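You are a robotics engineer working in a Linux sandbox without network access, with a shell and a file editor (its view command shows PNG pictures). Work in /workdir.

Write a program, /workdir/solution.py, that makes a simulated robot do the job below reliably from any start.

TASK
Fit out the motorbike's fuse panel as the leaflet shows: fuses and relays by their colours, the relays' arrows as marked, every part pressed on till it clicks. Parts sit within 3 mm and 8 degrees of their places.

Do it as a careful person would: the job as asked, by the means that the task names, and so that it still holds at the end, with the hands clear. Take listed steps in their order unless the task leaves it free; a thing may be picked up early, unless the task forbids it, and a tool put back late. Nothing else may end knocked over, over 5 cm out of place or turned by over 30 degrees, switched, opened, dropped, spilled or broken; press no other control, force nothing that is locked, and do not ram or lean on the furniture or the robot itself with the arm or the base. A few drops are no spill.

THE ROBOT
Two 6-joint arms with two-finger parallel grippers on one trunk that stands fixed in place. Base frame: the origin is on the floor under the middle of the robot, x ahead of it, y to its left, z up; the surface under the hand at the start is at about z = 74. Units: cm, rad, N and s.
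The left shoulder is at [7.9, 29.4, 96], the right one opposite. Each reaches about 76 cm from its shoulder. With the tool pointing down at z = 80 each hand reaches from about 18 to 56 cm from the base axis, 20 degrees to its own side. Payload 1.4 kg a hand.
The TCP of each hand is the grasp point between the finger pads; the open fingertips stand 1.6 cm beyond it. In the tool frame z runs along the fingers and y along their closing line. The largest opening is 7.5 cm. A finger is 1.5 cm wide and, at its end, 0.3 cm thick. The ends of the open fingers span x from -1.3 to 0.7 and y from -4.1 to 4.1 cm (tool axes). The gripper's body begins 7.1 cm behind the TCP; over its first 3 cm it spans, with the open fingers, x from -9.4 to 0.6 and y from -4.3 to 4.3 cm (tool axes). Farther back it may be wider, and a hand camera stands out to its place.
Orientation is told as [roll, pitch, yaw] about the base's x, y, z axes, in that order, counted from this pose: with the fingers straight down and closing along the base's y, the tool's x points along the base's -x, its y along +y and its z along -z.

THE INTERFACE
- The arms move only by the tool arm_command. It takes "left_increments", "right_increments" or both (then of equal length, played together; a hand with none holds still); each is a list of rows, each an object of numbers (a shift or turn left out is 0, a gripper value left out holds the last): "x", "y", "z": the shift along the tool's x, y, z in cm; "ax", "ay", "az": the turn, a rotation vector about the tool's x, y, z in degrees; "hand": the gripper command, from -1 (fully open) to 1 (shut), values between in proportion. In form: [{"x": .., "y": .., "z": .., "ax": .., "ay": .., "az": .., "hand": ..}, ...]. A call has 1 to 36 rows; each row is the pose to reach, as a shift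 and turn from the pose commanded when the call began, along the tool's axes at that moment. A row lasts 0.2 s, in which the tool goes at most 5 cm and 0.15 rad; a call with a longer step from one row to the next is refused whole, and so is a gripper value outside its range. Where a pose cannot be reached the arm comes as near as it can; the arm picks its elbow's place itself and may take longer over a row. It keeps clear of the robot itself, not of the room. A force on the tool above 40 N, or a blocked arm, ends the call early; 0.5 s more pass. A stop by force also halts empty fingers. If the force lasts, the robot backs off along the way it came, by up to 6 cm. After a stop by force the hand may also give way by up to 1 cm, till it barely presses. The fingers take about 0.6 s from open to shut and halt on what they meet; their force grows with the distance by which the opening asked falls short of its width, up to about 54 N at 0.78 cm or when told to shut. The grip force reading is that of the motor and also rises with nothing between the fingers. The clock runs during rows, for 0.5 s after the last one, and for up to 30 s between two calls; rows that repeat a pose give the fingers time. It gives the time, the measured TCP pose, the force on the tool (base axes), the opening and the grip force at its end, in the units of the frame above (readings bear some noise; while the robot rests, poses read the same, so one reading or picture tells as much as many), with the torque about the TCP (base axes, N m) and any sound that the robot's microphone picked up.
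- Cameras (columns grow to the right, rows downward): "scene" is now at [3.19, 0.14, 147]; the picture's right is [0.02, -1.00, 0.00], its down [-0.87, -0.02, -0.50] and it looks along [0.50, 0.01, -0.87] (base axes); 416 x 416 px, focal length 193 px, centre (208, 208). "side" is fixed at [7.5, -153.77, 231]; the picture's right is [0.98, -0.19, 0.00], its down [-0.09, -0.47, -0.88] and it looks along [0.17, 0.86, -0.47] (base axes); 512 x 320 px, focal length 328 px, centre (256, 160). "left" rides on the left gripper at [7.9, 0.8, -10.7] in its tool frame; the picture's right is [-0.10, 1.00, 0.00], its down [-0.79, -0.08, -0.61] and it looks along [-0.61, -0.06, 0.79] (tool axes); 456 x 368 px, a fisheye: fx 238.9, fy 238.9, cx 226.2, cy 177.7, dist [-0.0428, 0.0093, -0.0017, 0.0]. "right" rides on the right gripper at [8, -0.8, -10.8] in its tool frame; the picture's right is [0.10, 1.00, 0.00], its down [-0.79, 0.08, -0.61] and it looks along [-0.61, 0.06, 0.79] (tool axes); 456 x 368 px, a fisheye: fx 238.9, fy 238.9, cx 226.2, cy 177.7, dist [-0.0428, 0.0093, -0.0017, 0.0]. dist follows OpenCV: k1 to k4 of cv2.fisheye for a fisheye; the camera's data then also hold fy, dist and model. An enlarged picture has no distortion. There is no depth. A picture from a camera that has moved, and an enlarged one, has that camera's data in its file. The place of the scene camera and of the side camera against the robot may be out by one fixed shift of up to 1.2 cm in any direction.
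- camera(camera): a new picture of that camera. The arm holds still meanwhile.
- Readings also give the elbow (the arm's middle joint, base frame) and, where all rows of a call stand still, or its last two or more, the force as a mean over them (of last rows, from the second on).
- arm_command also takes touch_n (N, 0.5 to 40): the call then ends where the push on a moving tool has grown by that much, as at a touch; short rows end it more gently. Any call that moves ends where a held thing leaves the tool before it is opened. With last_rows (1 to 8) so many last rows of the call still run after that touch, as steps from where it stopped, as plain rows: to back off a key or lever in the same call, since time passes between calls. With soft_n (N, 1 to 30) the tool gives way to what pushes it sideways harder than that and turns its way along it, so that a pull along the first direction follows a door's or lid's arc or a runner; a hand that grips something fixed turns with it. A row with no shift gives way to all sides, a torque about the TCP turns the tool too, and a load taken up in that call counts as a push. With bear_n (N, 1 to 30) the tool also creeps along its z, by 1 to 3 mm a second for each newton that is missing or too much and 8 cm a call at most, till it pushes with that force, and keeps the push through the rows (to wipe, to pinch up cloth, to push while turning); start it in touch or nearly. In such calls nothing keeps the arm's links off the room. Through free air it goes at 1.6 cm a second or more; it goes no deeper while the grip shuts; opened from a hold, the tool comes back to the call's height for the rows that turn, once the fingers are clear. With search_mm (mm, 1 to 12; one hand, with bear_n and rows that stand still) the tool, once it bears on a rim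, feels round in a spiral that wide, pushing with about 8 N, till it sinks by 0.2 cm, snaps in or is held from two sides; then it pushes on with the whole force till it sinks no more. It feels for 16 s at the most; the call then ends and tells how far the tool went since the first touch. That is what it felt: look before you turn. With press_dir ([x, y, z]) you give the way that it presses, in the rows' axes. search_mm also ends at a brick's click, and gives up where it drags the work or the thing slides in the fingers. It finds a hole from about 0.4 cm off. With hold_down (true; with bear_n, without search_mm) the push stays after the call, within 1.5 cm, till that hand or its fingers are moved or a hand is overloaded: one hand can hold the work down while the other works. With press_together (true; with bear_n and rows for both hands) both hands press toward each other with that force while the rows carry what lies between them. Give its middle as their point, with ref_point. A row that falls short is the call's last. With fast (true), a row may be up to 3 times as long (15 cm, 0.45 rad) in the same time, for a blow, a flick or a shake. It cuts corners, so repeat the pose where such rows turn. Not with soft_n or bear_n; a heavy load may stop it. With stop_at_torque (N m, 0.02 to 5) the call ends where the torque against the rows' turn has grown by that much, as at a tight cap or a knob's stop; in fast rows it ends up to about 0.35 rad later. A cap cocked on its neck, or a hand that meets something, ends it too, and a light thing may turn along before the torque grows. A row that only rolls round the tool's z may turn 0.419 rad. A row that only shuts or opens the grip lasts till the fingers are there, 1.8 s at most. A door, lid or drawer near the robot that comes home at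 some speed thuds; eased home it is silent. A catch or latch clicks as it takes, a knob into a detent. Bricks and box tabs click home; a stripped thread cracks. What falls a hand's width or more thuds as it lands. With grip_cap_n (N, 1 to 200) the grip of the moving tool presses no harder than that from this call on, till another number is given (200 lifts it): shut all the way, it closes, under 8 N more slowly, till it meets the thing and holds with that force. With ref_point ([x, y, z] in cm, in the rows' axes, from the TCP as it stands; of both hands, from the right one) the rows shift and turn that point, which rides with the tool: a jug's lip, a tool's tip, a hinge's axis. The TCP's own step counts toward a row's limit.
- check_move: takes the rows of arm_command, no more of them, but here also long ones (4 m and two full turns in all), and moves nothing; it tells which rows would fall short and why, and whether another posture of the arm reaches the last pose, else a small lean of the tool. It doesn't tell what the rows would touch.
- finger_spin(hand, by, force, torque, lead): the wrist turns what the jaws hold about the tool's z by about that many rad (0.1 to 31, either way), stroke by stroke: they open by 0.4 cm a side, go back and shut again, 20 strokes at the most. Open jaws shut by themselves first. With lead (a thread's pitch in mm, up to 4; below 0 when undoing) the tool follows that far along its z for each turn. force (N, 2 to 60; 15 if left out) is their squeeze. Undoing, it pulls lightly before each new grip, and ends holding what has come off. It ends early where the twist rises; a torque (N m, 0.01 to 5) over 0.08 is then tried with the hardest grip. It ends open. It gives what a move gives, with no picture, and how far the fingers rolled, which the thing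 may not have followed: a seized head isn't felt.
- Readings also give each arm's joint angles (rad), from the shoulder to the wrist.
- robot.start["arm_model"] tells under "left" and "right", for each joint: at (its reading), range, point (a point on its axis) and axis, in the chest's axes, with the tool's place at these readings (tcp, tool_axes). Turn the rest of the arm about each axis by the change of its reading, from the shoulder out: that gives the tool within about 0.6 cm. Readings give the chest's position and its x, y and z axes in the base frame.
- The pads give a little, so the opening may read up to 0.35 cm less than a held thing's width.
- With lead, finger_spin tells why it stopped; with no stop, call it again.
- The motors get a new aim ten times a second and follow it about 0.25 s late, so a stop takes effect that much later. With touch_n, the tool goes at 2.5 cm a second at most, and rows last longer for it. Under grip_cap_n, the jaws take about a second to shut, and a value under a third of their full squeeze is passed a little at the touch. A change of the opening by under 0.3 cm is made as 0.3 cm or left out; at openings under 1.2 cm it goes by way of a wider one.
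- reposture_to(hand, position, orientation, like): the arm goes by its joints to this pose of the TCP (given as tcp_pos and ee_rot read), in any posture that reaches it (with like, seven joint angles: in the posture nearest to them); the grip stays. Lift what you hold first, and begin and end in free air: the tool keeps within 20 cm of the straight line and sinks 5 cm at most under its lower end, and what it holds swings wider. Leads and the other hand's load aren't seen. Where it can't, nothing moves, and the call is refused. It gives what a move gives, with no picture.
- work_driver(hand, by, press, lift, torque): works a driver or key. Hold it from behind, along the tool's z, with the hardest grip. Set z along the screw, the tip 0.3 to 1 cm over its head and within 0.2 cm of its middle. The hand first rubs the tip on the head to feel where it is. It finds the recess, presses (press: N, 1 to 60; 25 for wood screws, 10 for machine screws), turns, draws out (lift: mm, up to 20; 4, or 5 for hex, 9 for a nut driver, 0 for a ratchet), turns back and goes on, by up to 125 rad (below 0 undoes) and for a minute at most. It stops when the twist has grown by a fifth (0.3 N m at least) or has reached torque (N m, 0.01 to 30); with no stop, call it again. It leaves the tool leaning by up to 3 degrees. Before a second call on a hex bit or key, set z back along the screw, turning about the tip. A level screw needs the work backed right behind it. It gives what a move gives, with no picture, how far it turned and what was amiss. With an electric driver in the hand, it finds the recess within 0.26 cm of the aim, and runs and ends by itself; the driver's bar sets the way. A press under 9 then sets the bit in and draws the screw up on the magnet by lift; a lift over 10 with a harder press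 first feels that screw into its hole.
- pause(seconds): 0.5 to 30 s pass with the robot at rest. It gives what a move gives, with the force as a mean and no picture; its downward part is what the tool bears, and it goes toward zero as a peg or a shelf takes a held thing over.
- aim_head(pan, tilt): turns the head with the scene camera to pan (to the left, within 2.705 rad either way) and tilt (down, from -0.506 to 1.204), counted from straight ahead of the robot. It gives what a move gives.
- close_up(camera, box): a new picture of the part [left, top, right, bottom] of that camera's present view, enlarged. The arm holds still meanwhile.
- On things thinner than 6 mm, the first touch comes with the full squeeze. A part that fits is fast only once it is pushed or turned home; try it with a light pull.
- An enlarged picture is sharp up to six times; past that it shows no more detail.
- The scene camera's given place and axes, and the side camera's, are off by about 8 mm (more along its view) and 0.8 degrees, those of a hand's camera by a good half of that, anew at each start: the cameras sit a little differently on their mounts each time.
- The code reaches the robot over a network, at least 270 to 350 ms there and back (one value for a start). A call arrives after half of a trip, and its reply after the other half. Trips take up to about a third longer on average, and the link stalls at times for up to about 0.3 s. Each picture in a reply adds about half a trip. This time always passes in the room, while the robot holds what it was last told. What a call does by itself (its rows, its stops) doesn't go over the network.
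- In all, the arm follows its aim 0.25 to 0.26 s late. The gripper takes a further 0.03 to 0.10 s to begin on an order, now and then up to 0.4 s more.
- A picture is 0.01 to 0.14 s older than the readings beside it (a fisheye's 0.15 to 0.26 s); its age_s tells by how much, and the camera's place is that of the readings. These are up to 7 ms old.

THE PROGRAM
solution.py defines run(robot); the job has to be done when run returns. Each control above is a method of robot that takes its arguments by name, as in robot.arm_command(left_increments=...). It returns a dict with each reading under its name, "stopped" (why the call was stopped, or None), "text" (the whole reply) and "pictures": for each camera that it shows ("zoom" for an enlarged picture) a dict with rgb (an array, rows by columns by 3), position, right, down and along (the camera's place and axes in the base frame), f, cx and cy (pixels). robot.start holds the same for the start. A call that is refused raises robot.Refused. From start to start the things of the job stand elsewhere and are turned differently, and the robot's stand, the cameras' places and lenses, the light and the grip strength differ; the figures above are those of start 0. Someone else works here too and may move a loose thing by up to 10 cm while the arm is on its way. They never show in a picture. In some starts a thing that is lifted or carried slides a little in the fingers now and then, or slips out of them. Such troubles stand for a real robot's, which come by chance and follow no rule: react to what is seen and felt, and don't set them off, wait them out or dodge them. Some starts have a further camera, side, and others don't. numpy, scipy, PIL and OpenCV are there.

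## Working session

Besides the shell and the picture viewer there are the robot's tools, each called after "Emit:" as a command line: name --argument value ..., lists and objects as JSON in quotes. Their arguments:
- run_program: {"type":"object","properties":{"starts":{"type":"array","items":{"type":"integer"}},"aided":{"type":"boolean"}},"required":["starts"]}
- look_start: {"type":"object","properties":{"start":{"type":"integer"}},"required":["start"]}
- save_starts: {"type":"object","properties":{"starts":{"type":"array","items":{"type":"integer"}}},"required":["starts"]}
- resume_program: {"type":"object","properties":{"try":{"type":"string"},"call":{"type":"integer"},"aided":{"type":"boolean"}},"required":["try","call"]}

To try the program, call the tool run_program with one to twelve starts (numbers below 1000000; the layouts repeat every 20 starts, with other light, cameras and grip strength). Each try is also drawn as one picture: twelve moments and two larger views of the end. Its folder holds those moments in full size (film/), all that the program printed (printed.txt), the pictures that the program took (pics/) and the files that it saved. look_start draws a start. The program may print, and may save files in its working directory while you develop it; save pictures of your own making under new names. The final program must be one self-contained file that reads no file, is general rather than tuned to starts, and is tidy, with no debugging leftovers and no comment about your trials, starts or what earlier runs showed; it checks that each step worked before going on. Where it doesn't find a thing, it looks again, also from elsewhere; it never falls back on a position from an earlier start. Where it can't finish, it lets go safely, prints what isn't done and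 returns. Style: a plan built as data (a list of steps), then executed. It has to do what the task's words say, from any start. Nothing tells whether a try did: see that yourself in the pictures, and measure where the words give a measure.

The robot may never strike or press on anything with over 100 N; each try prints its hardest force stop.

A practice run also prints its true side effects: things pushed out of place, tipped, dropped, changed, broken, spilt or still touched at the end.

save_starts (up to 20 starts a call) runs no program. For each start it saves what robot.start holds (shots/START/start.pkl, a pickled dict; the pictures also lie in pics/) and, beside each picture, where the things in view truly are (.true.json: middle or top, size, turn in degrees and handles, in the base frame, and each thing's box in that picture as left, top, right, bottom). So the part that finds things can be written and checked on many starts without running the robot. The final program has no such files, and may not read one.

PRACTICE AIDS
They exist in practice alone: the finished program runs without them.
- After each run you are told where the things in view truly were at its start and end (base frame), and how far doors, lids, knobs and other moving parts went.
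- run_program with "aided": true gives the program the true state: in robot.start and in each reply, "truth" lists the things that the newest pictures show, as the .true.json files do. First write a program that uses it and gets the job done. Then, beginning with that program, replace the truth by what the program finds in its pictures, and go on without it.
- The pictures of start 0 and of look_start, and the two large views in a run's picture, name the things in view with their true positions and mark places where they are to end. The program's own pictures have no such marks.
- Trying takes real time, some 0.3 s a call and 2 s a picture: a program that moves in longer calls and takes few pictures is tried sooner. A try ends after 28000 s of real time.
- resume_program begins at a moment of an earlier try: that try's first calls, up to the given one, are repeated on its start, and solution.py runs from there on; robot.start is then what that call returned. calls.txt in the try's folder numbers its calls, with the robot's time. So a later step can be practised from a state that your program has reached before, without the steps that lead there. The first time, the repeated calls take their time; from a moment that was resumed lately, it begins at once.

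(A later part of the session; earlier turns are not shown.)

```bash
cd /workdir && cat src/a_geom.py src/b_shape.py src/c_vision.py
```

```text
"""Fit out a motorbike's fuse panel with two arms.

Every part is found by fitting its shape to the edges in camera pictures. One hand picks it up as it lies, the
hands pass it on until one holds it from above, and that hand presses it home. Lengths are in cm. The world frame
is the panel's: its middle on the table, x away from the robot, z up. A part's frame is at the middle of its
underside as fitted.
"""
import contextlib
import copy
import itertools

import cv2
import numpy as np
from numpy.linalg import inv, norm
from scipy.optimize import least_squares
from scipy.spatial.transform import Rotation

EX, EY, EZ = np.eye(3)


class Trouble(Exception):
    """A step did not turn out as planned."""


# ---------------------------------------------------------------- poses

def unit(v):
    v = np.asarray(v, float)
    return v / (norm(v, axis=-1, keepdims=True) + 1e-12)


def rot(v):
    v = np.array(v, float)
    return Rotation.from_rotvec(v.reshape(-1, 3)).as_matrix().reshape(v.shape[:-1] + (3, 3))


def pose(R=np.eye(3), p=(0, 0, 0)):
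    T = np.zeros(np.broadcast_shapes(np.shape(R)[:-2], np.shape(p)[:-1]) + (4, 4))
    T[..., :3, :3], T[..., :3, 3], T[..., 3, 3] = R, p, 1
    return T


def shift(p):
    return pose(p=p)


def turn(axis, degrees):
    return pose(rot(np.radians(degrees)[..., None] * np.asarray(axis)))


def twist(x):
    return pose(rot(x[..., 3:]), x[..., :3])


def untwist(T):
    angles = Rotation.from_matrix(T[..., :3, :3].reshape(-1, 3, 3)).as_rotvec()
    return np.concatenate([T[..., :3, 3], angles.reshape(T.shape[:-2] + (3,))], -1)


def apply(T, X):
    X = np.asarray(X)
    if X.ndim == 1:
        return T[..., :3, :3] @ X + T[..., :3, 3]
    return X @ np.swapaxes(T[..., :3, :3], -1, -2) + T[..., None, :3, 3]


def degrees_between(A, B):
    return np.degrees(norm(untwist(inv(A) @ B)[..., 3:], axis=-1))


def adjoint(T):
    R = T[:3, :3]
    return np.block([[R, np.cross(T[:3, 3], R.T).T], [np.zeros((3, 3)), R]])


def spread(cm, degrees, frame=np.eye(4)):
    """Covariance of a pose from standard deviations along the axes of a frame that is given in the pose's own."""
    A = adjoint(frame) * np.r_[np.broadcast_to(cm, 3), np.radians(np.broadcast_to(degrees, 3))]
    return A @ A.T


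def smooth(x, lo, hi):
    t = np.clip((x - lo) / (hi - lo), 0, 1)
    return t * t * (3 - 2 * t)


def shortfall(value, least, enough):
    """A cost that is endless under the least value and nothing from enough on."""
    return np.where(value < least, np.inf, np.clip((enough - value) / (enough - least), 0, 1) ** 2)


# ---------------------------------------------------------------- shapes

# name: (direction of its hue in degrees, rank of its brightness)
PAINTS = {'any': (None, 0), 'blue': (248, 0), 'red': (32, 0), 'green': (166, 0), 'yellow': (78, 0),
          'orange': (54, 0), 'brass': (66, 0), 'wood': (56, 0), 'white': (None, 4), 'grey': (None, 3),
          'dark': (None, 2), 'black': (None, 1), 'metal': (None, 0), 'hidden': (None, 0)}
PAINT = {name: i for i, name in enumerate(PAINTS)}
HUE = np.array([(0, 0) if hue is None else rot(np.radians(hue) * EZ)[:2, 0] for hue, _ in PAINTS.values()])
VIVID = [PAINT[name] for name in ('blue', 'red', 'green', 'yellow', 'orange')]
RANK = np.array([rank for _, rank in PAINTS.values()])
SQUARE = np.array([(-1, -1), (1, -1), (1, 1), (-1, 1)])


def circle(r, n=24):
    return r * turn(EZ, np.arange(n) * 360 / n)[:, :2, 0]


def level(outline, z):
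    return np.c_[outline, np.full(len(outline), z)]


def loft(lower, upper, paint, radius=0.0, weight=1.0):
    """A convex solid between two outlines, with the radius of its edges and how much they count in a fit."""
    return np.array([lower, upper], float), paint, radius, weight


def prism(outline, z0, z1, paint, at=(0, 0, 0), axes='xyz', **more):
    order = [axes.index(a) for a in 'xyz']
    return loft(*(level(outline, z)[:, order] + at for z in (z0, z1)), paint, **more)


def box(at, size, paint, **more):
    return prism(SQUARE * size[:2] / 2, -size[2] / 2, size[2] / 2, paint, at, **more)


def collar(outer, inner, height, paint, at):
    return [prism([outer[i - 1], outer[i], inner[i], inner[i - 1]], 0, height, paint, at) for i in range(len(outer))]


class Shape:
    """A union of convex solids with their planes and edges."""

    def __init__(self, solids):
        self.solids, self.planes, edges = solids, [], []
        for k, (ends, *_) in enumerate(solids):
            lo, hi = ends
            n, mid = len(lo), ends.mean((0, 1))
            lo2, hi2 = np.roll(ends, -1, 1)
            N = np.vstack([np.cross(lo2 + hi2 - lo - hi, hi + hi2 - lo - lo2),
                           np.cross(lo - lo[0], lo2 - lo[0]).sum(0), np.cross(hi - hi[0], hi2 - hi[0]).sum(0)])
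            P = np.vstack([(lo + hi + lo2 + hi2) / 4, lo.mean(0), hi.mean(0)])
            N = unit(N) * np.sign(((P - mid) * N).sum(1))[:, None]
            self.planes.append((N, (N * P).sum(1)))
            for i in range(n):
                edges += [(*lo[i], *lo2[i], *N[i], *N[n], k), (*hi[i], *hi2[i], *N[i], *N[n + 1], k),
                          (*lo[i], *hi[i], *N[i], *N[(i - 1) % n], k)]
        edges = np.array(edges)
        self.a, self.b, self.n1, self.n2 = (edges[:, i:i + 3] for i in (0, 3, 6, 9))
        self.owner = edges[:, 12].astype(int)
        self.paint = np.array([PAINT[s[1]] for s in solids])
        self.radius, self.weight = np.array([s[2:] for s in solids], float).T
        self.points = np.vstack([s[0].reshape(-1, 3) for s in solids])
        self.low, self.high = self.points.min(0), self.points.max(0)
        self.middle, self.span = (self.low + self.high) / 2, norm(self.high - self.low) / 2
        self.centres = np.array([s[0].mean((0, 1)) for s in solids])
        self.spans = np.array([norm(s[0] - c, axis=-1).max() for s, c in zip(solids, self.centres)])

    def joined(self, other, T):
        return Shape(self.solids + [(apply(T, ends), *rest) for ends, *rest in other.solids])

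    def cast(self, eye, rays):
        """Distance, solid and face normal that each unit ray meets first."""
        depth, solid, normal = np.full(len(rays), np.inf), np.full(len(rays), -1), np.zeros((len(rays), 3))
        to = self.centres - eye
        near = (to ** 2).sum(1) - np.maximum(rays @ to.T, 0) ** 2 < self.spans ** 2
        for k in np.flatnonzero(near.any(0)):
            i = np.flatnonzero(near[:, k])
            N, d = self.planes[k]
            slope = rays[i] @ N.T
            t = (d - N @ eye) / np.where(np.abs(slope) < 1e-9, 1e-9, slope)
            enter = np.where(slope <= -1e-9, t, -np.inf)
            face, first = enter.argmax(1), enter.max(1)
            hit = (first < np.where(slope > -1e-9, t, np.inf).min(1)) & (first > 0) & (first < depth[i])
            depth[i[hit]], solid[i[hit]], normal[i[hit]] = first[hit], k, N[face[hit]]
        return depth, solid, normal

    def gap(self, X, limit):
        """How far points keep from the shape at the least, told up to a limit for each."""
        gap = np.array(limit, float)
        outside = np.maximum(np.abs(X - self.middle) - (self.high - self.low) / 2, 0)
        near = np.flatnonzero(norm(outside, axis=1) < gap)
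        if len(near):
            for (N, d), centre, span in zip(self.planes, self.centres, self.spans):
                i = near[norm(X[near] - centre, axis=1) < span + gap[near]]
                gap[i] = np.minimum(gap[i], (X[i] @ N.T - d).max(1))
        return gap


def clearance(balls, radii, things, limit=3.0):
    """The least gap between each set of balls and some things, which are pairs of a shape and its pose."""
    X = balls.reshape(-1, 3)
    gap = np.broadcast_to(radii + limit, balls.shape[:-1]).ravel()
    for shape, T in things:
        gap = shape.gap(apply(inv(T), X), gap)
    return (gap.reshape(balls.shape[:-1]) - radii).min(-1)


def blocked(eye, rays, depth, things):
    """Which lines of sight end on one of the things before their depth."""
    out = np.zeros(len(rays), bool)
    for shape, T in things:
        M = inv(T)
        out |= shape.cast(apply(M, eye), rays @ M[:3, :3].T)[0] < depth
    return out


# ---------------------------------------------------------------- fitting shapes to pictures

def chroma(rgb):
    r, g, b = rgb[..., 0], rgb[..., 1], rgb[..., 2]
    return np.stack([r - g, (r + g) / 2 - b], -1) / (r + g + b + 25)[..., None]


def likeness(rgb, paint):
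    """How much colours look like a paint that has a hue."""
    c = chroma(rgb)
    strength = (c * HUE[paint]).sum(-1)
    return smooth(strength, 0.02, 0.12) * smooth(strength / (norm(c, axis=-1) + 1e-6), 0.7, 0.9)


def rate(inside, outside, step, inner, outer):
    """How well a step between two colours fits an edge between two paints, from 0 to 1."""
    rating = step ** 2 / (step ** 2 + (5 + 0.045 * (inside + outside).mean(-1)) ** 2)
    for paint, own, other in ((inner, inside, outside), (outer, outside, inside)):
        hue = HUE[paint]
        stronger = smooth(((chroma(own) - chroma(other)) * hue).sum(-1), 0, 0.08)
        vivid = likeness(own, paint) * np.where(inner != outer, stronger, 1)
        plain = 1 - 0.9 * smooth(norm(chroma(own), axis=-1), 0.14, 0.3)
        rating = rating * np.where(hue.any(-1), vivid, np.where(paint > 0, plain, 1))
    sign = np.sign(RANK[inner] - RANK[outer]) * (RANK[inner] * RANK[outer] > 0)
    return rating * np.where(sign * (inside - outside).sum(-1) < 0, 0.1, 1)


class View:
    """An undistorted picture, its camera's pose, and the things that may hide others in it."""

    def __init__(self, picture, camera, gains=1.0):
        self.rgb = cv2.GaussianBlur((picture['rgb'] * gains).astype(np.float32), (0, 0), 0.7)
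        self.f, self.c = picture['f'], np.array([picture['cx'], picture['cy']]) - 0.5
        self.camera, self.screens = camera, []
        self.size = np.array(self.rgb.shape[1::-1])

    def but(self, **changes):
        other = copy.copy(self)
        vars(other).update(changes)
        return other

    def seen_from(self, T):
        """The same view with its poses told in another frame."""
        M = inv(T)
        return self.but(camera=M @ self.camera, screens=[(shape, M @ S) for shape, S in self.screens])

    def pixel(self, X):
        return X[..., :2] / np.maximum(X[..., 2:], 1e-3) * self.f + self.c

    def project(self, X):
        return self.pixel(apply(inv(self.camera), X))

    def ray(self, u):
        return unit(np.concatenate([(u - self.c) / self.f, np.ones(np.shape(u)[:-1] + (1,))], -1))

    def scale(self, X):
        return self.f / apply(inv(self.camera), X)[2]

    def sample(self, u):
        u = u.astype(np.float32).reshape(len(u), -1, 2)
        return cv2.remap(self.rgb, u[..., 0], u[..., 1], cv2.INTER_LINEAR, borderMode=cv2.BORDER_REPLICATE)

    def crop(self, X, half, size):
        """The part within half (cm) of a point, as a square picture of that size."""
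        scale = size / (2 * half * self.scale(X))
        corner = self.project(X) - (size - 1) / 2 / scale
        rgb = cv2.GaussianBlur(self.rgb, (0, 0), 0.35 / scale) if scale < 0.7 else self.rgb
        rgb = cv2.warpAffine(rgb, np.c_[np.eye(2), -corner] * scale, (size, size), borderMode=cv2.BORDER_REPLICATE)
        return self.but(rgb=rgb, f=self.f * scale, c=(self.c - corner) * scale, size=np.array([size, size]))

    def hidden(self, u, depth):
        return blocked(self.camera[:3, 3], self.ray(u) @ self.camera[:3, :3].T, depth, self.screens)

    def patches(self, shape, T, count=48):
        """Colour, solid and place of the shape's visible surface at a grid of pixels."""
        M = inv(T) @ self.camera
        u = np.clip(self.project(apply(T, shape.points)), 0, self.size - 1)
        u = np.stack(np.meshgrid(*np.linspace(u.min(0), u.max(0), count).T), -1).reshape(-1, 2)
        rays = self.ray(u) @ M[:3, :3].T
        depth, solid, _ = shape.cast(M[:3, 3], rays)
        seen = (solid >= 0) & ~self.hidden(u, depth - 0.05)
        return self.sample(u)[seen, 0], solid[seen], M[:3, 3] + rays[seen] * depth[seen, None]


class Outline:
    """Points on those edges of a shape that a view should show."""

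    def __init__(self, view, s, T, spacing):
        M = inv(view.camera) @ T
        eye = inv(M)[:3, 3]
        f1, f2 = (((eye - s.a) * n).sum(1) > 0 for n in (s.n1, s.n2))
        A, B = apply(M, s.a), apply(M, s.b)
        length = np.minimum(norm(view.pixel(A) - view.pixel(B), axis=1), 3000)
        bend = (s.n1 * s.n2).sum(1)
        use = ((f1 != f2) | (f1 & (bend < 0.8))) & (length > 1.5) & (np.minimum(A[:, 2], B[:, 2]) > 1)
        count = np.where(use & (s.weight[s.owner] > 0), np.ceil(length / spacing), 0).astype(int)
        e = np.repeat(np.arange(len(count)), count)
        t = (np.arange(len(e)) - np.repeat(np.cumsum(count) - count, count) + 0.5) / count[e]
        X = s.a[e] + t[:, None] * (s.b - s.a)[e]
        along, outward = unit(s.b - s.a)[e], (s.n1 + s.n2)[e]
        side = unit(np.cross(along, X - eye))
        side *= np.where((side * outward).sum(1) < 0, -1, 1)[:, None]
        rounding = np.where((f1 != f2)[e, None], side, unit(outward)) - outward / (1.01 + bend)[e, None]
        u, depth = view.pixel(apply(M, X)), norm(X - eye, axis=1)
        n = unit(view.pixel(apply(M, X + 0.01 * along)) - u) @ [[0, 1], [-1, 0]]
        n *= np.where(((view.pixel(apply(M, X + 0.01 * side)) - u) * n).sum(1) < 0, -1, 1)[:, None]
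        keep = np.flatnonzero(((u > 3) & (u < view.size - 4)).all(1))
        keep = keep[s.cast(eye, unit(X[keep] - eye))[0] > depth[keep] - 0.03]
        for pixels in (-4, 4):
            keep = keep[~view.hidden(u[keep] + pixels * n[keep], depth[keep] - 0.02)]
        (_, k0, m0), (_, k1, m1) = (s.cast(eye, view.ray(u[keep] + k * n[keep]) @ M[:3, :3]) for k in (-1.2, 1.2))
        p0, p1 = (np.where(k < 0, 0, s.paint[k]) for k in (k0, k1))
        real = ((p0 != p1) | ((m0 * m1).sum(1) < 0.8)) & (p0 != PAINT['hidden']) & (p1 != PAINT['hidden'])
        keep = keep[real]
        self.view, self.n, self.inner, self.outer = view, n[keep], p0[real], p1[real]
        self.edge, self.t = e[keep], t[keep]  # dbg
        self.X = (X + s.radius[s.owner[e], None] * rounding)[keep]
        self.u = view.pixel(apply(M, self.X))
        share = np.minimum(length / np.maximum(count, 1) / spacing, 1) * s.weight[s.owner]
        self.weight = share[e[keep]] * np.where(self.inner == self.outer, 0.4, 1)

    def measure(self, reach):
        """Rate every offset along the normals as the place of the edge."""
        line = self.u[:, None] + np.arange(-reach - 3, reach + 4.0)[:, None] * self.n[:, None]
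        tangent = (self.n @ [[0, 1], [-1, 0]])[:, None]
        rgb = sum(self.view.sample(line + k * tangent) for k in (-1.5, 0, 1.5)) / 3
        step = norm(rgb[:, 2:] - rgb[:, :-2], axis=2)
        before, here, after = step[:, 1:-3], step[:, 2:-2], step[:, 3:-1]
        fraction = np.clip((after - before) / (2 * (2 * here - before - after) + 1e-6), -0.5, 0.5)
        self.offsets = np.arange(-reach, reach + 1.0) + fraction
        inside, outside = (rgb[:, :-6] + rgb[:, 1:-5]) / 2, (rgb[:, 5:-1] + rgb[:, 6:]) / 2
        peak = (here >= before) & (here > after) & ((line > 1) & (line < self.view.size - 2)).all(2)[:, 3:-3]
        self.rating = peak * rate(inside, outside, here, self.inner[:, None], self.outer[:, None])

    def match(self, moved, blur):
        """Where each edge lies if it is expected so many pixels on, how sure that is, and its best rating."""
        w = self.rating * np.exp(-0.5 * ((self.offsets - moved[:, None]) / blur) ** 2)
        total = w.sum(1)
        return (w * self.offsets).sum(1) / (total + 1e-9), total / (total + 0.25), w.max(1)

    def slopes(self, T):
        """How far the points have moved along their normals at a pose, and how that changes with the pose."""
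        M = inv(self.view.camera) @ T
        X = apply(M, self.X)
        g = self.view.f / X[:, 2:] * np.c_[self.n, -(self.n * X[:, :2]).sum(1) / X[:, 2]] @ M[:3, :3]
        return ((self.view.pixel(X) - self.u) * self.n).sum(1), np.c_[g, np.cross(self.X, g)]


class Fit:
    """The pose of a shape that best explains the edges in a view, given a prior pose with its covariance."""

    def __init__(self, view, shape, prior, cov, reach, start=None, spacing=7):
        T, info = prior if start is None else start, inv(cov)
        self.T, self.info, self.score, self.length = prior, info, 0.0, 0.0
        for r in [r for r in (reach, reach / 2.2) if r > 6] + [6, 4]:
            o = Outline(view, shape, T, spacing)
            if len(o.u) < 4:
                return
            o.measure(int(r * 1.3) + 1)
            for blur in np.geomspace(r / 1.7, max(r / 4.5, 1.0), 6):
                moved, J = o.slopes(T)
                place, sure, _ = o.match(moved, blur)
                w = sure * o.weight * spacing / 14 / blur ** 2
                H = info + (J.T * w) @ J
                T = T @ twist(1.25 * np.linalg.solve(H, info @ untwist(inv(T) @ prior) + J.T @ (w * (place - moved))))
        self.T, self.info, self.length = T, H, o.weight.sum() * spacing
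        self.score = o.match(o.slopes(T)[0], 1.5)[2] @ o.weight * spacing / (self.length + 20)


def best_fit(view, shape, prior, cov, radius, **more):
    """A fit that starts from several places across the line of sight, up to a radius (cm) from the prior."""
    pixels = radius * view.scale(apply(prior, shape.middle))
    starts = [(0, 0), *circle(0.65 * radius, 6)] if pixels > 16 else [(0, 0)]
    reach = min(max(pixels, 8), 14 + pixels / 5)
    fits = [Fit(view, shape, prior, cov, reach, shift(view.camera[:3, :2] @ s) @ prior, **more) for s in starts]
    return max(fits, key=lambda fit: fit.score)


def candidates(view, shape, poses, radius, count, pixels=56):
    """The best of some poses that share about one place, with their scores, each slid to where it fits."""
    half = 1.15 * shape.span + radius
    size = int(half * pixels / shape.span)
    small = view.crop(apply(poses[0], shape.middle), half, size)
    slide = int(radius * size / half / 2)
    grid = np.mgrid[:size, :size][::-1].transpose(1, 2, 0)
    ways, maps, found = circle(1, 16), {}, []

    def evidence(inner, outer, way):
        if (inner, outer, way) not in maps:
            a, b, c, d = (small.sample(grid + k * ways[way]) for k in (-2, -1, 1, 2))
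            step = norm(c - b, axis=-1)
            across = norm(small.sample(grid + ways[way - 4]) - small.sample(grid - ways[way - 4]), axis=-1)
            m = (rate(a, d, 0.7 * step, inner, outer) * smooth(step / (across + 1), 1.0, 2.2)).astype(np.float32)
            m = 0.4 * m + 0.4 * cv2.dilate(m, np.ones((3, 3))) + 0.2 * cv2.dilate(m, np.ones((5, 5)))
            maps[inner, outer, way] = np.pad(m, slide)
        return maps[inner, outer, way]

    for T in poses:
        o = Outline(small, shape, T, 4)
        way = np.round(np.arctan2(o.n[:, 1], o.n[:, 0]) * 8 / np.pi).astype(int) % 16
        total = np.zeros((2 * slide + 1, 2 * slide + 1), np.float32)
        for (x, y), w, *edge in zip(np.round(o.u).astype(int), o.weight, o.inner, o.outer, way):
            total += w * evidence(*edge)[y:y + 2 * slide + 1, x:x + 2 * slide + 1]
        y, x = np.unravel_index(total.argmax(), total.shape)
        X = apply(inv(small.camera) @ T, shape.middle)
        old, new = (small.camera[:3, :3] @ small.ray(small.pixel(X) + d) for d in ((0, 0), (x - slide, y - slide)))
        moved = norm(X) * (new * old[2] / new[2] - old) if old[2] < -0.3 else norm(X) * (new - old)
        found.append((total.max() / (o.weight.sum() + 15), shift(moved) @ T))
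    return sorted(found, key=lambda f: -f[0])[:count]


def agreement(view, shape, T):
    """How well the colours inside a shape's outline at a pose are its own, from 0 to 1."""
    rgb, solid, _ = view.patches(shape, T)
    paint, main = shape.paint[solid], shape.paint[0]
    rgb, paint = rgb[paint != PAINT['hidden']], paint[paint != PAINT['hidden']]
    if len(rgb) < 20 or main in VIVID and VIVID[np.argmax(HUE[VIVID] @ chroma(rgb[paint == main]).sum(0))] != main:
        return 0.0
    light = smooth(rgb.mean(1), 45, 90)
    plain = 1 - smooth(norm(chroma(rgb), axis=1), 0.1, 0.22)
    plain *= np.select([paint == PAINT['black'], paint == PAINT['white']], [1 - light, light], 1)
    return np.average(np.where(HUE[paint].any(1), likeness(rgb, paint), plain), weights=np.bincount(paint)[paint] ** -0.5)


def recognise(view, shape, guesses, doubt):
    """The score and pose of the best fit that starts from one of some candidates."""
    fits = [Fit(view, shape, T, doubt, min(0.3 * shape.span, 1.0) * view.scale(apply(T, shape.middle)))
            for _, T in guesses]
    return max([(fit.score * agreement(view, shape, fit.T), fit.T) for fit in fits], key=lambda f: f[0], default=(0, None))


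class Belief:
    """A pose with its covariance."""

    def __init__(self, T, cov):
        self.T, self.cov = T, cov

    def moved(self, left=np.eye(4), right=np.eye(4), more=0.0):
        A = adjoint(inv(right))
        return Belief(left @ self.T @ right, A @ self.cov @ A.T + more)

    def inverse(self):
        A = adjoint(self.T)
        return Belief(inv(self.T), A @ self.cov @ A.T)

    def after(self, view, shape, radius, cm=0.02, degrees=0.3, start=None):
        """The belief once a view is taken in whose camera may be out by so much, and how well the shape fitted."""
        middle = apply(self.T, shape.middle)
        sight = middle - view.camera[:3, 3]
        axes = Rotation.align_vectors([sight @ self.T[:3, :3]], [EZ])[0].as_matrix()
        depth = np.hypot(cm, norm(sight) * 0.012 / np.sqrt(shape.span))
        S = self.cov + spread((cm, cm, depth), degrees, pose(axes, shape.middle))
        fit = best_fit(view, shape, self.T, S, radius) if start is None else Fit(view, shape, self.T, S, 12, start)
        K = self.cov @ inv(S)
        return Belief(self.T @ twist(K @ untwist(inv(self.T) @ fit.T)), self.cov - K @ (S - inv(fit.info)) @ K.T), fit
```

```bash
cd /workdir && cat src/d_models.py src/e_arm.py
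```

```text
# ---------------------------------------------------------------- the panel, the parts and the gripper

TOP = 3.42
RELAY_Y = {'white': 7.03, 'blue': 0.41}
FUSE_Y = {'yellow': 0.64, 'green': 3.04, 'red': 5.44, 'blue': 7.84}
FLASHER_AT, IGNITION_AT, BLOCK_AT = (3.61, -6.39, TOP), (-3.6, -6.41, TOP), (-3.605, 4.235, TOP)
BLOCK_HEIGHT = 0.806


def panel_shape():
    solids = [box((0, 0, 0.3), (15.54, 23.4, 0.6), 'dark', weight=0.5),
              box((0, 0, TOP / 2 + 0.3), (12.9, 19.94, TOP - 0.6), 'dark', weight=0.3),
              prism(SQUARE * (1.385, 5.106), 0, BLOCK_HEIGHT, 'grey', BLOCK_AT),
              box((8.95, -8.7, 0.95), (2.1, 3.1, 1.9), 'white', weight=0),
              box((8.0, -4.3, 1.0), (3.0, 5.8, 2.0), 'hidden', weight=0)]
    for colour, y in RELAY_Y.items():
        solids += collar(SQUARE * 1.753, SQUARE * 1.466, 1.25, colour, (3.6, y, TOP))
        solids.append(prism([(0.63, 0), (1.55, -0.58), (1.55, 0.58)], 0, 0.01, 'white', (0, y, TOP)))
    solids += collar(circle(1.84, 20), circle(1.64, 20), 1.36, 'grey', FLASHER_AT)
    solids += collar(SQUARE * (0.944, 1.642), SQUARE * (0.694, 1.369), 1.25, 'red', IGNITION_AT)
    for colour, y in FUSE_Y.items():
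        solids.append(box((-1.366, y, TOP), (0.72, 1.62, 0.02), colour))
        solids.append(box((BLOCK_AT[0], y, TOP + BLOCK_HEIGHT), (1.74, 0.38, 0.01), 'black'))
    return Shape(solids)


def blade(at, axes, width, length, paint):
    w = width / 2
    outline = [(-w, 0), (-w, 0.13 - length), (0.13 - w, -length), (w - 0.13, -length), (w, 0.13 - length), (w, 0)]
    return prism(outline, -0.04, 0.04, paint, at, axes, weight=0.7)


def relay_shape(colour):
    blades = [((0.85, 0, 0), 'yzx'), ((-0.815, 0, 0), 'xzy'), ((0, 0.85, 0), 'xzy'), ((0, -0.85, 0), 'xzy')]
    return Shape([box((0, 0, 1.65), (2.8, 2.8, 2.7), colour, radius=0.08),
                  box((0, 0, 0.15), (2.86, 2.86, 0.3), 'black'),
                  prism(ARROW, 3.0, 3.01, 'white' if colour == 'blue' else 'black')]
                 + [blade(at, axes, 0.635, 1.12, 'brass') for at, axes in blades])


def fuse_shape(colour):
    return Shape([box((0, 0, 0.54), (1.85, 0.5, 1.08), colour, radius=0.04),
                  box((0, 0, 1.165), (1.91, 0.54, 0.17), colour, radius=0.03)]
                 + [blade((x, 0, 0), 'xzy', 0.52, 0.65, 'metal') for x in (-0.467, 0.467)])


def flasher_shape():
    rings = [level(circle(r), z) for r, z in ((1.39, 0), (1.5, 0.11), (1.5, 3.44), (1.39, 3.55))]
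    return Shape([loft(rings[i], rings[i + 1], 'metal') for i in (1, 0, 2)]
                 + [blade((0, y, 0), 'xzy', 0.63, 1.1, 'brass') for y in (-0.49, 0.49)])


def ignition_shape():
    return Shape([box((0, 0, 1.8), (2.42, 5.6, 3.6), 'red', radius=0.15),
                  box((0, 0, -0.61), (1.22, 2.64, 1.22), 'white', radius=0.08)]
                 + [box((x, 0, 1.86), (0.02, 4.44, 1.83), 'white') for x in (-1.21, 1.21)])


def lid_shape():
    return Shape([box((0, 0, 1.2), (3.45, 10.9, 2.4), 'metal', weight=0.6)]
                 + [box((x, 0, 2.4), (0.9, 3.0, 0.02), 'grey', weight=2) for x in (-1.2, 1.2)])


ARROW = np.array([(-0.85, 0), (0.5, -0.9), (0.5, 0.9)])
PANEL = panel_shape()
STAND = Shape([box((0, 0, 1.25), (14, 6, 2.5), 'wood')])
LEAFLET = Shape([loft(*(level(SQUARE * (0.25, 21.5) + (0.25 + 0.554 * z, 0), z) for z in (0, 27.4)), 'hidden')])

# What else stands around the panel: its shape, and the middle and radius of the region in which to look for it.
FIXTURES = {'board': (Shape([box((0, 0, 0.6), (20, 18, 1.2), 'wood'), box((0, 0, 3.9), (19, 16.4, 5.4), 'hidden', weight=0)]),
                      (14.5, 36), 8),
            'fuse stand': (Shape([box((0, 0, 1), (4.4, 17, 2), 'wood'), box((0, 0, 2.62), (1.9, 0.54, 1.25), 'orange')]),
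                           (-14.3, 11.6), 11),
            'relay stand': (STAND, (0, 18), 11),
            'flasher stand': (STAND, (0, -18), 11)}

# A finger's sections along the tool's z: z, x from, x to, and its inner and outer face beyond half the opening.
FINGER = np.array([(1.59, -0.682, 0.526, 0.005, 0.298), (-1.053, -2.956, 0.594, 0.076, 0.726),
                   (-3.94, -5.464, 0.628, 0.258, 1.908), (-6.2, -9.4, 0.65, 0.26, 2.15)])
TIP = FINGER[0, 0]


def fingers_shape(width, play=0.0):
    """The fingers at an opening, or the room that they sweep as each opens by play."""
    solids = []
    for side in (1, -1):
        rings = np.array([[(x, side * (width / 2 + y), z) for x, y in ((a, i), (b, i), (b, o + play), (a, o + play))]
                          for z, a, b, i, o in FINGER])
        root = rings[2:] + np.array([(-0.3, -0.1, 0.3), (0.1, -0.1, 0.3), (0.1, 0.1, 0.3), (-0.3, 0.1, 0.3)]) * (1, side, 1)
        solids += [loft(*rings[k:k + 2], 'dark', radius=0.04) for k in (0, 1)] + [loft(*root, 'hidden', weight=0)]
    return Shape(solids)


def finger_section(z):
    return (np.interp(-z, -FINGER[:, 0], FINGER[:, k]) for k in range(1, 5))


def hand_balls(width, play=0.0, spare=0.0):
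    """Rows of x, y, z and radius that stand for the gripper: points on its fingers and balls in its body."""
    levels = TIP - np.array([0, 0.25, 0.5, 0.8, 1.1, 1.5, 2, 2.6, 3.3, 4, 4.7, 5.4, 6.5, 7.6])
    points = [(x, side * (width / 2 + y), z, 0) for z, a, b, inner, outer in zip(levels, *finger_section(levels))
              for side in (1, -1) for y, count in ((inner, 2 + (z == TIP)), (outer + play, 3 + (z < -1)))
              for x in np.linspace(a, b, count)]
    return np.vstack([points, WRIST_BALLS + (0, 0, 0, spare)])


WRIST = Shape([box((-4.35, 0, -8.5), (10.3, 10, 4), 'hidden'), box((9.1, 0, -12.3), (3.2, 4.6, 3.2), 'hidden'),
               prism(circle(3.2, 8), -20, -10, 'hidden', (-4.4, 0, 0)), box((3.5, 0, -13.5), (10, 3, 2), 'hidden')])
WRIST_BALLS = np.array([(x, y, z, 1.2) for x in np.linspace(-8.5, -0.2, 4) for y in (-4, -1.3, 1.3, 4) for z in (-7.5, -9.6)]
                       + [(-4.4, 0, z, 3.4) for z in (-12.5, -16.6)] + [(x, 0, -13.5, 1.5) for x in (1, 3.5, 6)]
                       + [(9.1, y, -12.3, 1.9) for y in (-0.9, 0.9)])


# ---------------------------------------------------------------- the arms

AXES = np.array([EZ, EY, EY, EY, -EX, EZ])
LINKS = np.array([(2, 0, 0), (0, 0, 26.4), (0, 0, 25.2243), (0, 0, 7.4), (0, 0, 0), (4.4, 0, 16.63)])
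LIMITS = np.array([(-2, 2), (-1.54, 2.06), (0.15, 2.8), (-1.296, 1.776), (-1.536, 1.536), (-2.06, 2.06)])
MASSES = ((1, 1.2, (0, 0, 13)), (2, 1.0, (0, 0, 12.6)), (3, 0.45, (0, 0, 3.7)), (4, 0.4, (0, 0, 0)), (6, 0.6, (-4, 0, -9)))
LIMBS = [(1, Shape([box((0, 0, 13), (10, 10, 36), 'hidden')])), (2, Shape([box((-2, 0, 12), (12, 9, 32), 'hidden')])),
         (3, Shape([box((0, 0, 4), (8, 8, 14), 'hidden')]))]
LIMB_BALLS = [(2, (-2, 0, z), 5.5) for z in (0, 6, 12, 18, 24)] + [(3, (0, 0, z), 4.2) for z in (1, 6)]
OPENING = 7.5
DOWN = pose(np.diag([-1, 1, -1]))


def frames(q):
    """The frames of the six joints and of the tool, in the shoulder's frame."""
    T, out = np.eye(4), []
    for i in range(6):
        out.append(T @ pose(rot(q[..., i, None] * AXES[i])))
        T = out[-1] @ shift(LINKS[i])
    return np.stack(out + [T], -3)


def joints(T):
    """The joint angles for a pose of the tool in the shoulder's frame. The elbow's is 0 beyond reach."""
    wrist = apply(T, -LINKS[5])
    swing = np.arctan2(wrist[..., 1], wrist[..., 0])
    R = rot(-swing[..., None] * EZ) @ T[..., :3, :3]
    pitch = np.arctan2(R[..., 0, 2], R[..., 2, 2]) % (2 * np.pi)
    x, y = (np.cos(pitch) * R[..., 0, k] - np.sin(pitch) * R[..., 2, k] for k in (0, 1))
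    upper, lower, short = LINKS[1:4, 2]
    out, up = norm(wrist[..., :2], axis=-1) - LINKS[0, 0] - short * np.sin(pitch), wrist[..., 2] - short * np.cos(pitch)
    elbow = np.arccos(np.clip((out ** 2 + up ** 2 - upper ** 2 - lower ** 2) / (2 * upper * lower), -1, 1))
    lift = np.arctan2(out, up) - np.arctan2(lower * np.sin(elbow), upper + lower * np.cos(elbow))
    return np.stack([swing, lift, elbow, pitch - lift - elbow, np.arcsin(np.clip(R[..., 1, 2], -1, 1)),
                     np.arctan2(-y, x)], -1)


def leeway(q):
    return np.minimum(q - LIMITS[:, 0], LIMITS[:, 1] - q).min(-1)


def torques(F, link, point, force):
    """What a force (N) at a point on one of the frames does to each joint (N m)."""
    axes = (F[..., :6, :3, :3] @ AXES[..., None])[..., 0]
    lever = apply(F[..., link, :, :], point)[..., None, :] - F[..., :6, :3, 3]
    return (np.cross(lever, force) * axes).sum(-1) * (np.arange(6) <= link) / 100


def loads(q):
    F = frames(q)
    return sum(torques(F, link, point, -9.8 * mass * EZ) for link, mass, point in MASSES)


def aimed(yaw=0, lean=0, toward=0):
    """Fingers down and turned by yaw, then leaning so that they point toward a compass direction (degrees)."""
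    yaw, lean, toward = np.broadcast_arrays(yaw, lean, toward)
    return turn(EZ, toward) @ turn(-EY, lean) @ turn(EZ, yaw - toward) @ DOWN


def camera_pose(picture):
    axes = np.array([picture[k] for k in ('right', 'down', 'along')]).T
    return pose(Rotation.from_matrix(axes).as_matrix(), picture['position'])


class Link:
    """The robot's controls, its newest readings and the sounds that it has heard."""

    def __init__(self, robot):
        self.robot, self.readings, self.heard = robot, robot.start, ''
        self.sizes = {name: np.array(p['rgb'].shape[1::-1]) for name, p in robot.start['pictures'].items()}

    def call(self, control, **arguments):
        try:
            reply = getattr(self.robot, control)(**arguments)
        except self.robot.Refused as refusal:
            raise Trouble(f'{control} was refused: {refusal}') from None
        if 'left_tcp_pos' in reply:
            self.readings = reply
        self.heard += ''.join(line for line in reply['text'].splitlines() if line.startswith('heard'))
        return reply

    def close_up(self, camera, centre, half):
        size = self.sizes[camera]
        half = min(half, size.min() / 2)
        centre = np.clip(centre, half, size - half)
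        corners = [int(round(v)) for v in (*(centre - half), *(centre + half))]
        return self.call('close_up', camera=camera, box=corners)['pictures']['zoom']


class Arm:
    """An arm whose readings are turned into true poses by errors that it learns from its sightings of the panel.

    The errors are a shift and turn of the shoulder, an offset and a sag for each joint, and a shift and turn of
    the tool. The tool's frame is that of the fingers as its camera sees them.
    """

    DOUBT = np.r_[[2.0] * 3, [0.06] * 3, [0.025] * 6, [0.008] * 6, [0.6] * 3, [0.02] * 3]

    def __init__(self, link, name):
        self.link, self.name, self.side = link, name, 1 if name == 'left' else -1
        self.shoulder = shift(np.add(link.readings['chest position'], (6, 30 * self.side, 0)))
        self.lens = link.readings['pictures'][name]
        self.mount = self.eye = inv(self.shoulder @ self.read) @ camera_pose(self.lens)
        self.base, self.errors, self.sightings = self.shoulder, np.zeros(24), []
        self.gains, self.held, self.command = 1.0, None, self.read

    def reading(self, what):
        return self.link.readings[f'{self.name}_{what}']

    @property
    def read(self):
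        R = Rotation.from_euler('xyz', self.reading('ee_rot')).as_matrix()
        return inv(self.shoulder) @ pose(R, self.reading('tcp_pos')) @ DOWN

    @property
    def q(self):
        return joints(self.read)

    @property
    def width(self):
        return self.reading('gripper_width')

    @property
    def push(self):
        return self.reading('contact_force')[2]

    @property
    def pose(self):
        return self.frames(self.q)[6]

    def frames(self, q, errors=None):
        e = self.errors if errors is None else errors
        F = self.base @ twist(e[:6]) @ frames(q + e[6:12] + e[12:18] * loads(q))
        F[..., 6, :, :] = F[..., 6, :, :] @ twist(e[18:])
        return F

    def reach(self, T):
        """The readings of the joints at true poses of the tool, and how far they keep from their limits."""
        e = self.errors
        true = joints(inv(self.base @ twist(e[:6])) @ T @ inv(twist(e[18:])))
        q = true - e[6:12] - e[12:18] * loads(true)
        return q, np.minimum(leeway(q), true[..., 2] - LIMITS[2, 0])

    def learn(self, view, fit):
        """Take in a fit of the panel and work out the errors anew."""
        seen = inv(view.camera) @ fit.T
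        cov = inv(fit.info) + spread(0.05, 0.15, inv(seen) @ inv(self.eye))
        self.sightings.append((self.q, self.eye @ seen, np.linalg.cholesky(inv(cov)).T))
        q, seen, weight = (np.array(column) for column in zip(*self.sightings))

        def misfit(e):
            off = untwist(self.frames(q, e)[:, 6] @ seen)
            return np.r_[(weight @ off[..., None]).ravel(), e / self.DOUBT]

        self.errors = least_squares(misfit, self.errors, x_scale=self.DOUBT, loss='soft_l1', f_scale=3, max_nfev=12).x

    def things(self, q=None):
        """The arm's solids, as they may hide other things or stand in their way."""
        F = self.frames(self.q if q is None else q)
        return [(fingers_shape(self.width), F[6]), (WRIST, F[6])] + [(shape, F[k]) for k, shape in LIMBS]

    def room(self, q, things, balls=None):
        """The gap between the arm and the things; the gripper counts as it is now unless its balls are given."""
        if balls is None:
            load = apply(self.held.belief.T, self.held.corners) if self.held else np.zeros((0, 3))
            balls = np.vstack([hand_balls(self.width), level(load, 0)])
        F = self.frames(q)
        limbs = np.stack([apply(F[..., k, :, :], point) for k, point, _ in LIMB_BALLS], -2)
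        points = np.concatenate([apply(F[..., 6, :, :], balls[:, :3]), limbs], -2)
        return clearance(points, np.r_[balls[:, 3], [r for *_, r in LIMB_BALLS]], things)

    def play(self, steps):
        """Send steps, each a pose in the frame of the tool as commanded."""
        values = untwist(np.array(steps)) * np.repeat([1, 180 / np.pi], 3)
        rows = [dict(zip(('x', 'y', 'z', 'ax', 'ay', 'az'), row)) for row in values.tolist()]
        self.command = self.command @ steps[-1]
        stopped = self.link.call('arm_command', **{self.name + '_increments': rows})['stopped']
        if stopped:
            raise Trouble(f'the {self.name} arm was stopped: {stopped}')

    def follow(self, path, pace=3.5):
        """Go through a list of joint angles, starting and ending gently."""
        fine = np.vstack([np.linspace(a, b, 30) for a, b in zip(path, path[1:])])
        T = frames(fine)[:, 6]
        d = untwist(inv(T[:-1]) @ T[1:])
        rows = np.r_[0, np.cumsum(np.maximum(norm(d[:, :3], axis=1) / pace, norm(d[:, 3:], axis=1) / 0.125) + 1e-9)]
        speed = np.minimum(np.minimum(np.arange(1, int(rows[-1]) + 5), np.arange(int(rows[-1]) + 4, 0, -1)) / 3, 1)
        at = np.r_[0, np.cumsum(speed)] / speed.sum() * rows[-1]
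        T = frames(np.array([np.interp(at, rows, column) for column in fine.T]).T)[:, 6]
        for i in range(0, len(T) - 1, 36):
            self.play(inv(T[i]) @ T[i + 1:i + 37])

    def route(self, q, things):
        """A list of joint angles that leads to q clear of the things."""
        ends = np.array([self.q, q])
        need = min(2.0, *(self.room(ends, things) - 0.15)) - 0.05
        lifted, margin = self.reach(shift(7 * EZ) @ self.frames(ends)[:, 6])
        a, b = np.where(margin[:, None] > 0, lifted, ends - (0, 0.15, 0, 0, 0, 0))
        noise = np.random.default_rng(0).normal(size=(80, 6)) * np.linspace(0.1, 0.7, 80)[:, None]
        middles = [m for m in (a + b) / 2 + noise - (0, 0.15, 0, 0, 0, 0) if leeway(m) > 0.05]
        for via in [[], [a], [b], [a, b]] + [way for m in middles for way in ([m], [a, m, b])]:
            path = [ends[0], *via, q]
            fine = np.vstack([np.linspace(s, t, 3 + int(np.abs(s - t).max() / 0.04)) for s, t in zip(path, path[1:])])
            if self.room(fine, things).min() > need:
                return path
        raise Trouble(f'the {self.name} arm finds no clear way')

    def step(self, T, pace=1.5):
        """Move the command straight by a step in the tool's frame."""
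        x = untwist(T)
        n = min(int(max(norm(x[:3]) / pace, norm(x[3:]) / 0.08)) + 1, 35)
        self.play(twist(x * np.minimum(np.arange(1, n + 2) / n, 1)[:, None]))

    def slide(self, T, pace=1.5):
        """Move the tool straight to a true pose."""
        self.step(inv(frames(self.reach(self.pose)[0])[6]) @ frames(self.reach(T)[0])[6], pace)

    def settle(self, T, within=0.08, about=(0, 0, 0), tries=5):
        """Correct the tool's pose until a point of the tool is where it should be."""
        for _ in range(tries):
            off = norm(apply(self.pose, about) - apply(T, about))
            if off < within and degrees_between(self.pose, T) < 0.5 + 4 * within:
                break
            self.slide(self.pose @ twist((1 if off > 0.3 else 0.7) * untwist(inv(self.pose) @ T)))

    def grip(self, width, **options):
        row = {'hand': float(np.clip(1 - 2 * width / OPENING, -1, 1))}
        return self.link.call('arm_command', **{self.name + '_increments': [row]}, **options)

    def view(self, X, half, things=()):
        """A close-up of what lies within half (cm) of a point."""
        x = apply(inv(self.pose @ self.eye), X)
        angle = np.arctan2(norm(x[:2]), x[2])
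        radius = self.lens['f'] * angle * np.polyval([*self.lens['dist'][::-1], 1], angle ** 2)
        centre = np.array([self.lens['cx'], self.lens['cy']]) + radius * unit(x[:2])
        picture = self.link.close_up(self.name, centre, max(self.lens['f'] * np.arctan(half / norm(x)), 30))
        view = View(picture, self.pose @ self.eye, self.gains)
        view.screens = self.things()[:2] + list(things)
        return view

    def standpoints(self, X, distance, turns, above=0.3):
        """Poses of the tool, turned as given, from which its camera sees a point above the fingers."""
        sight = apply(self.eye, distance * unit((0, -above, 1)))
        return shift(X) @ turns @ shift(-sight)
```

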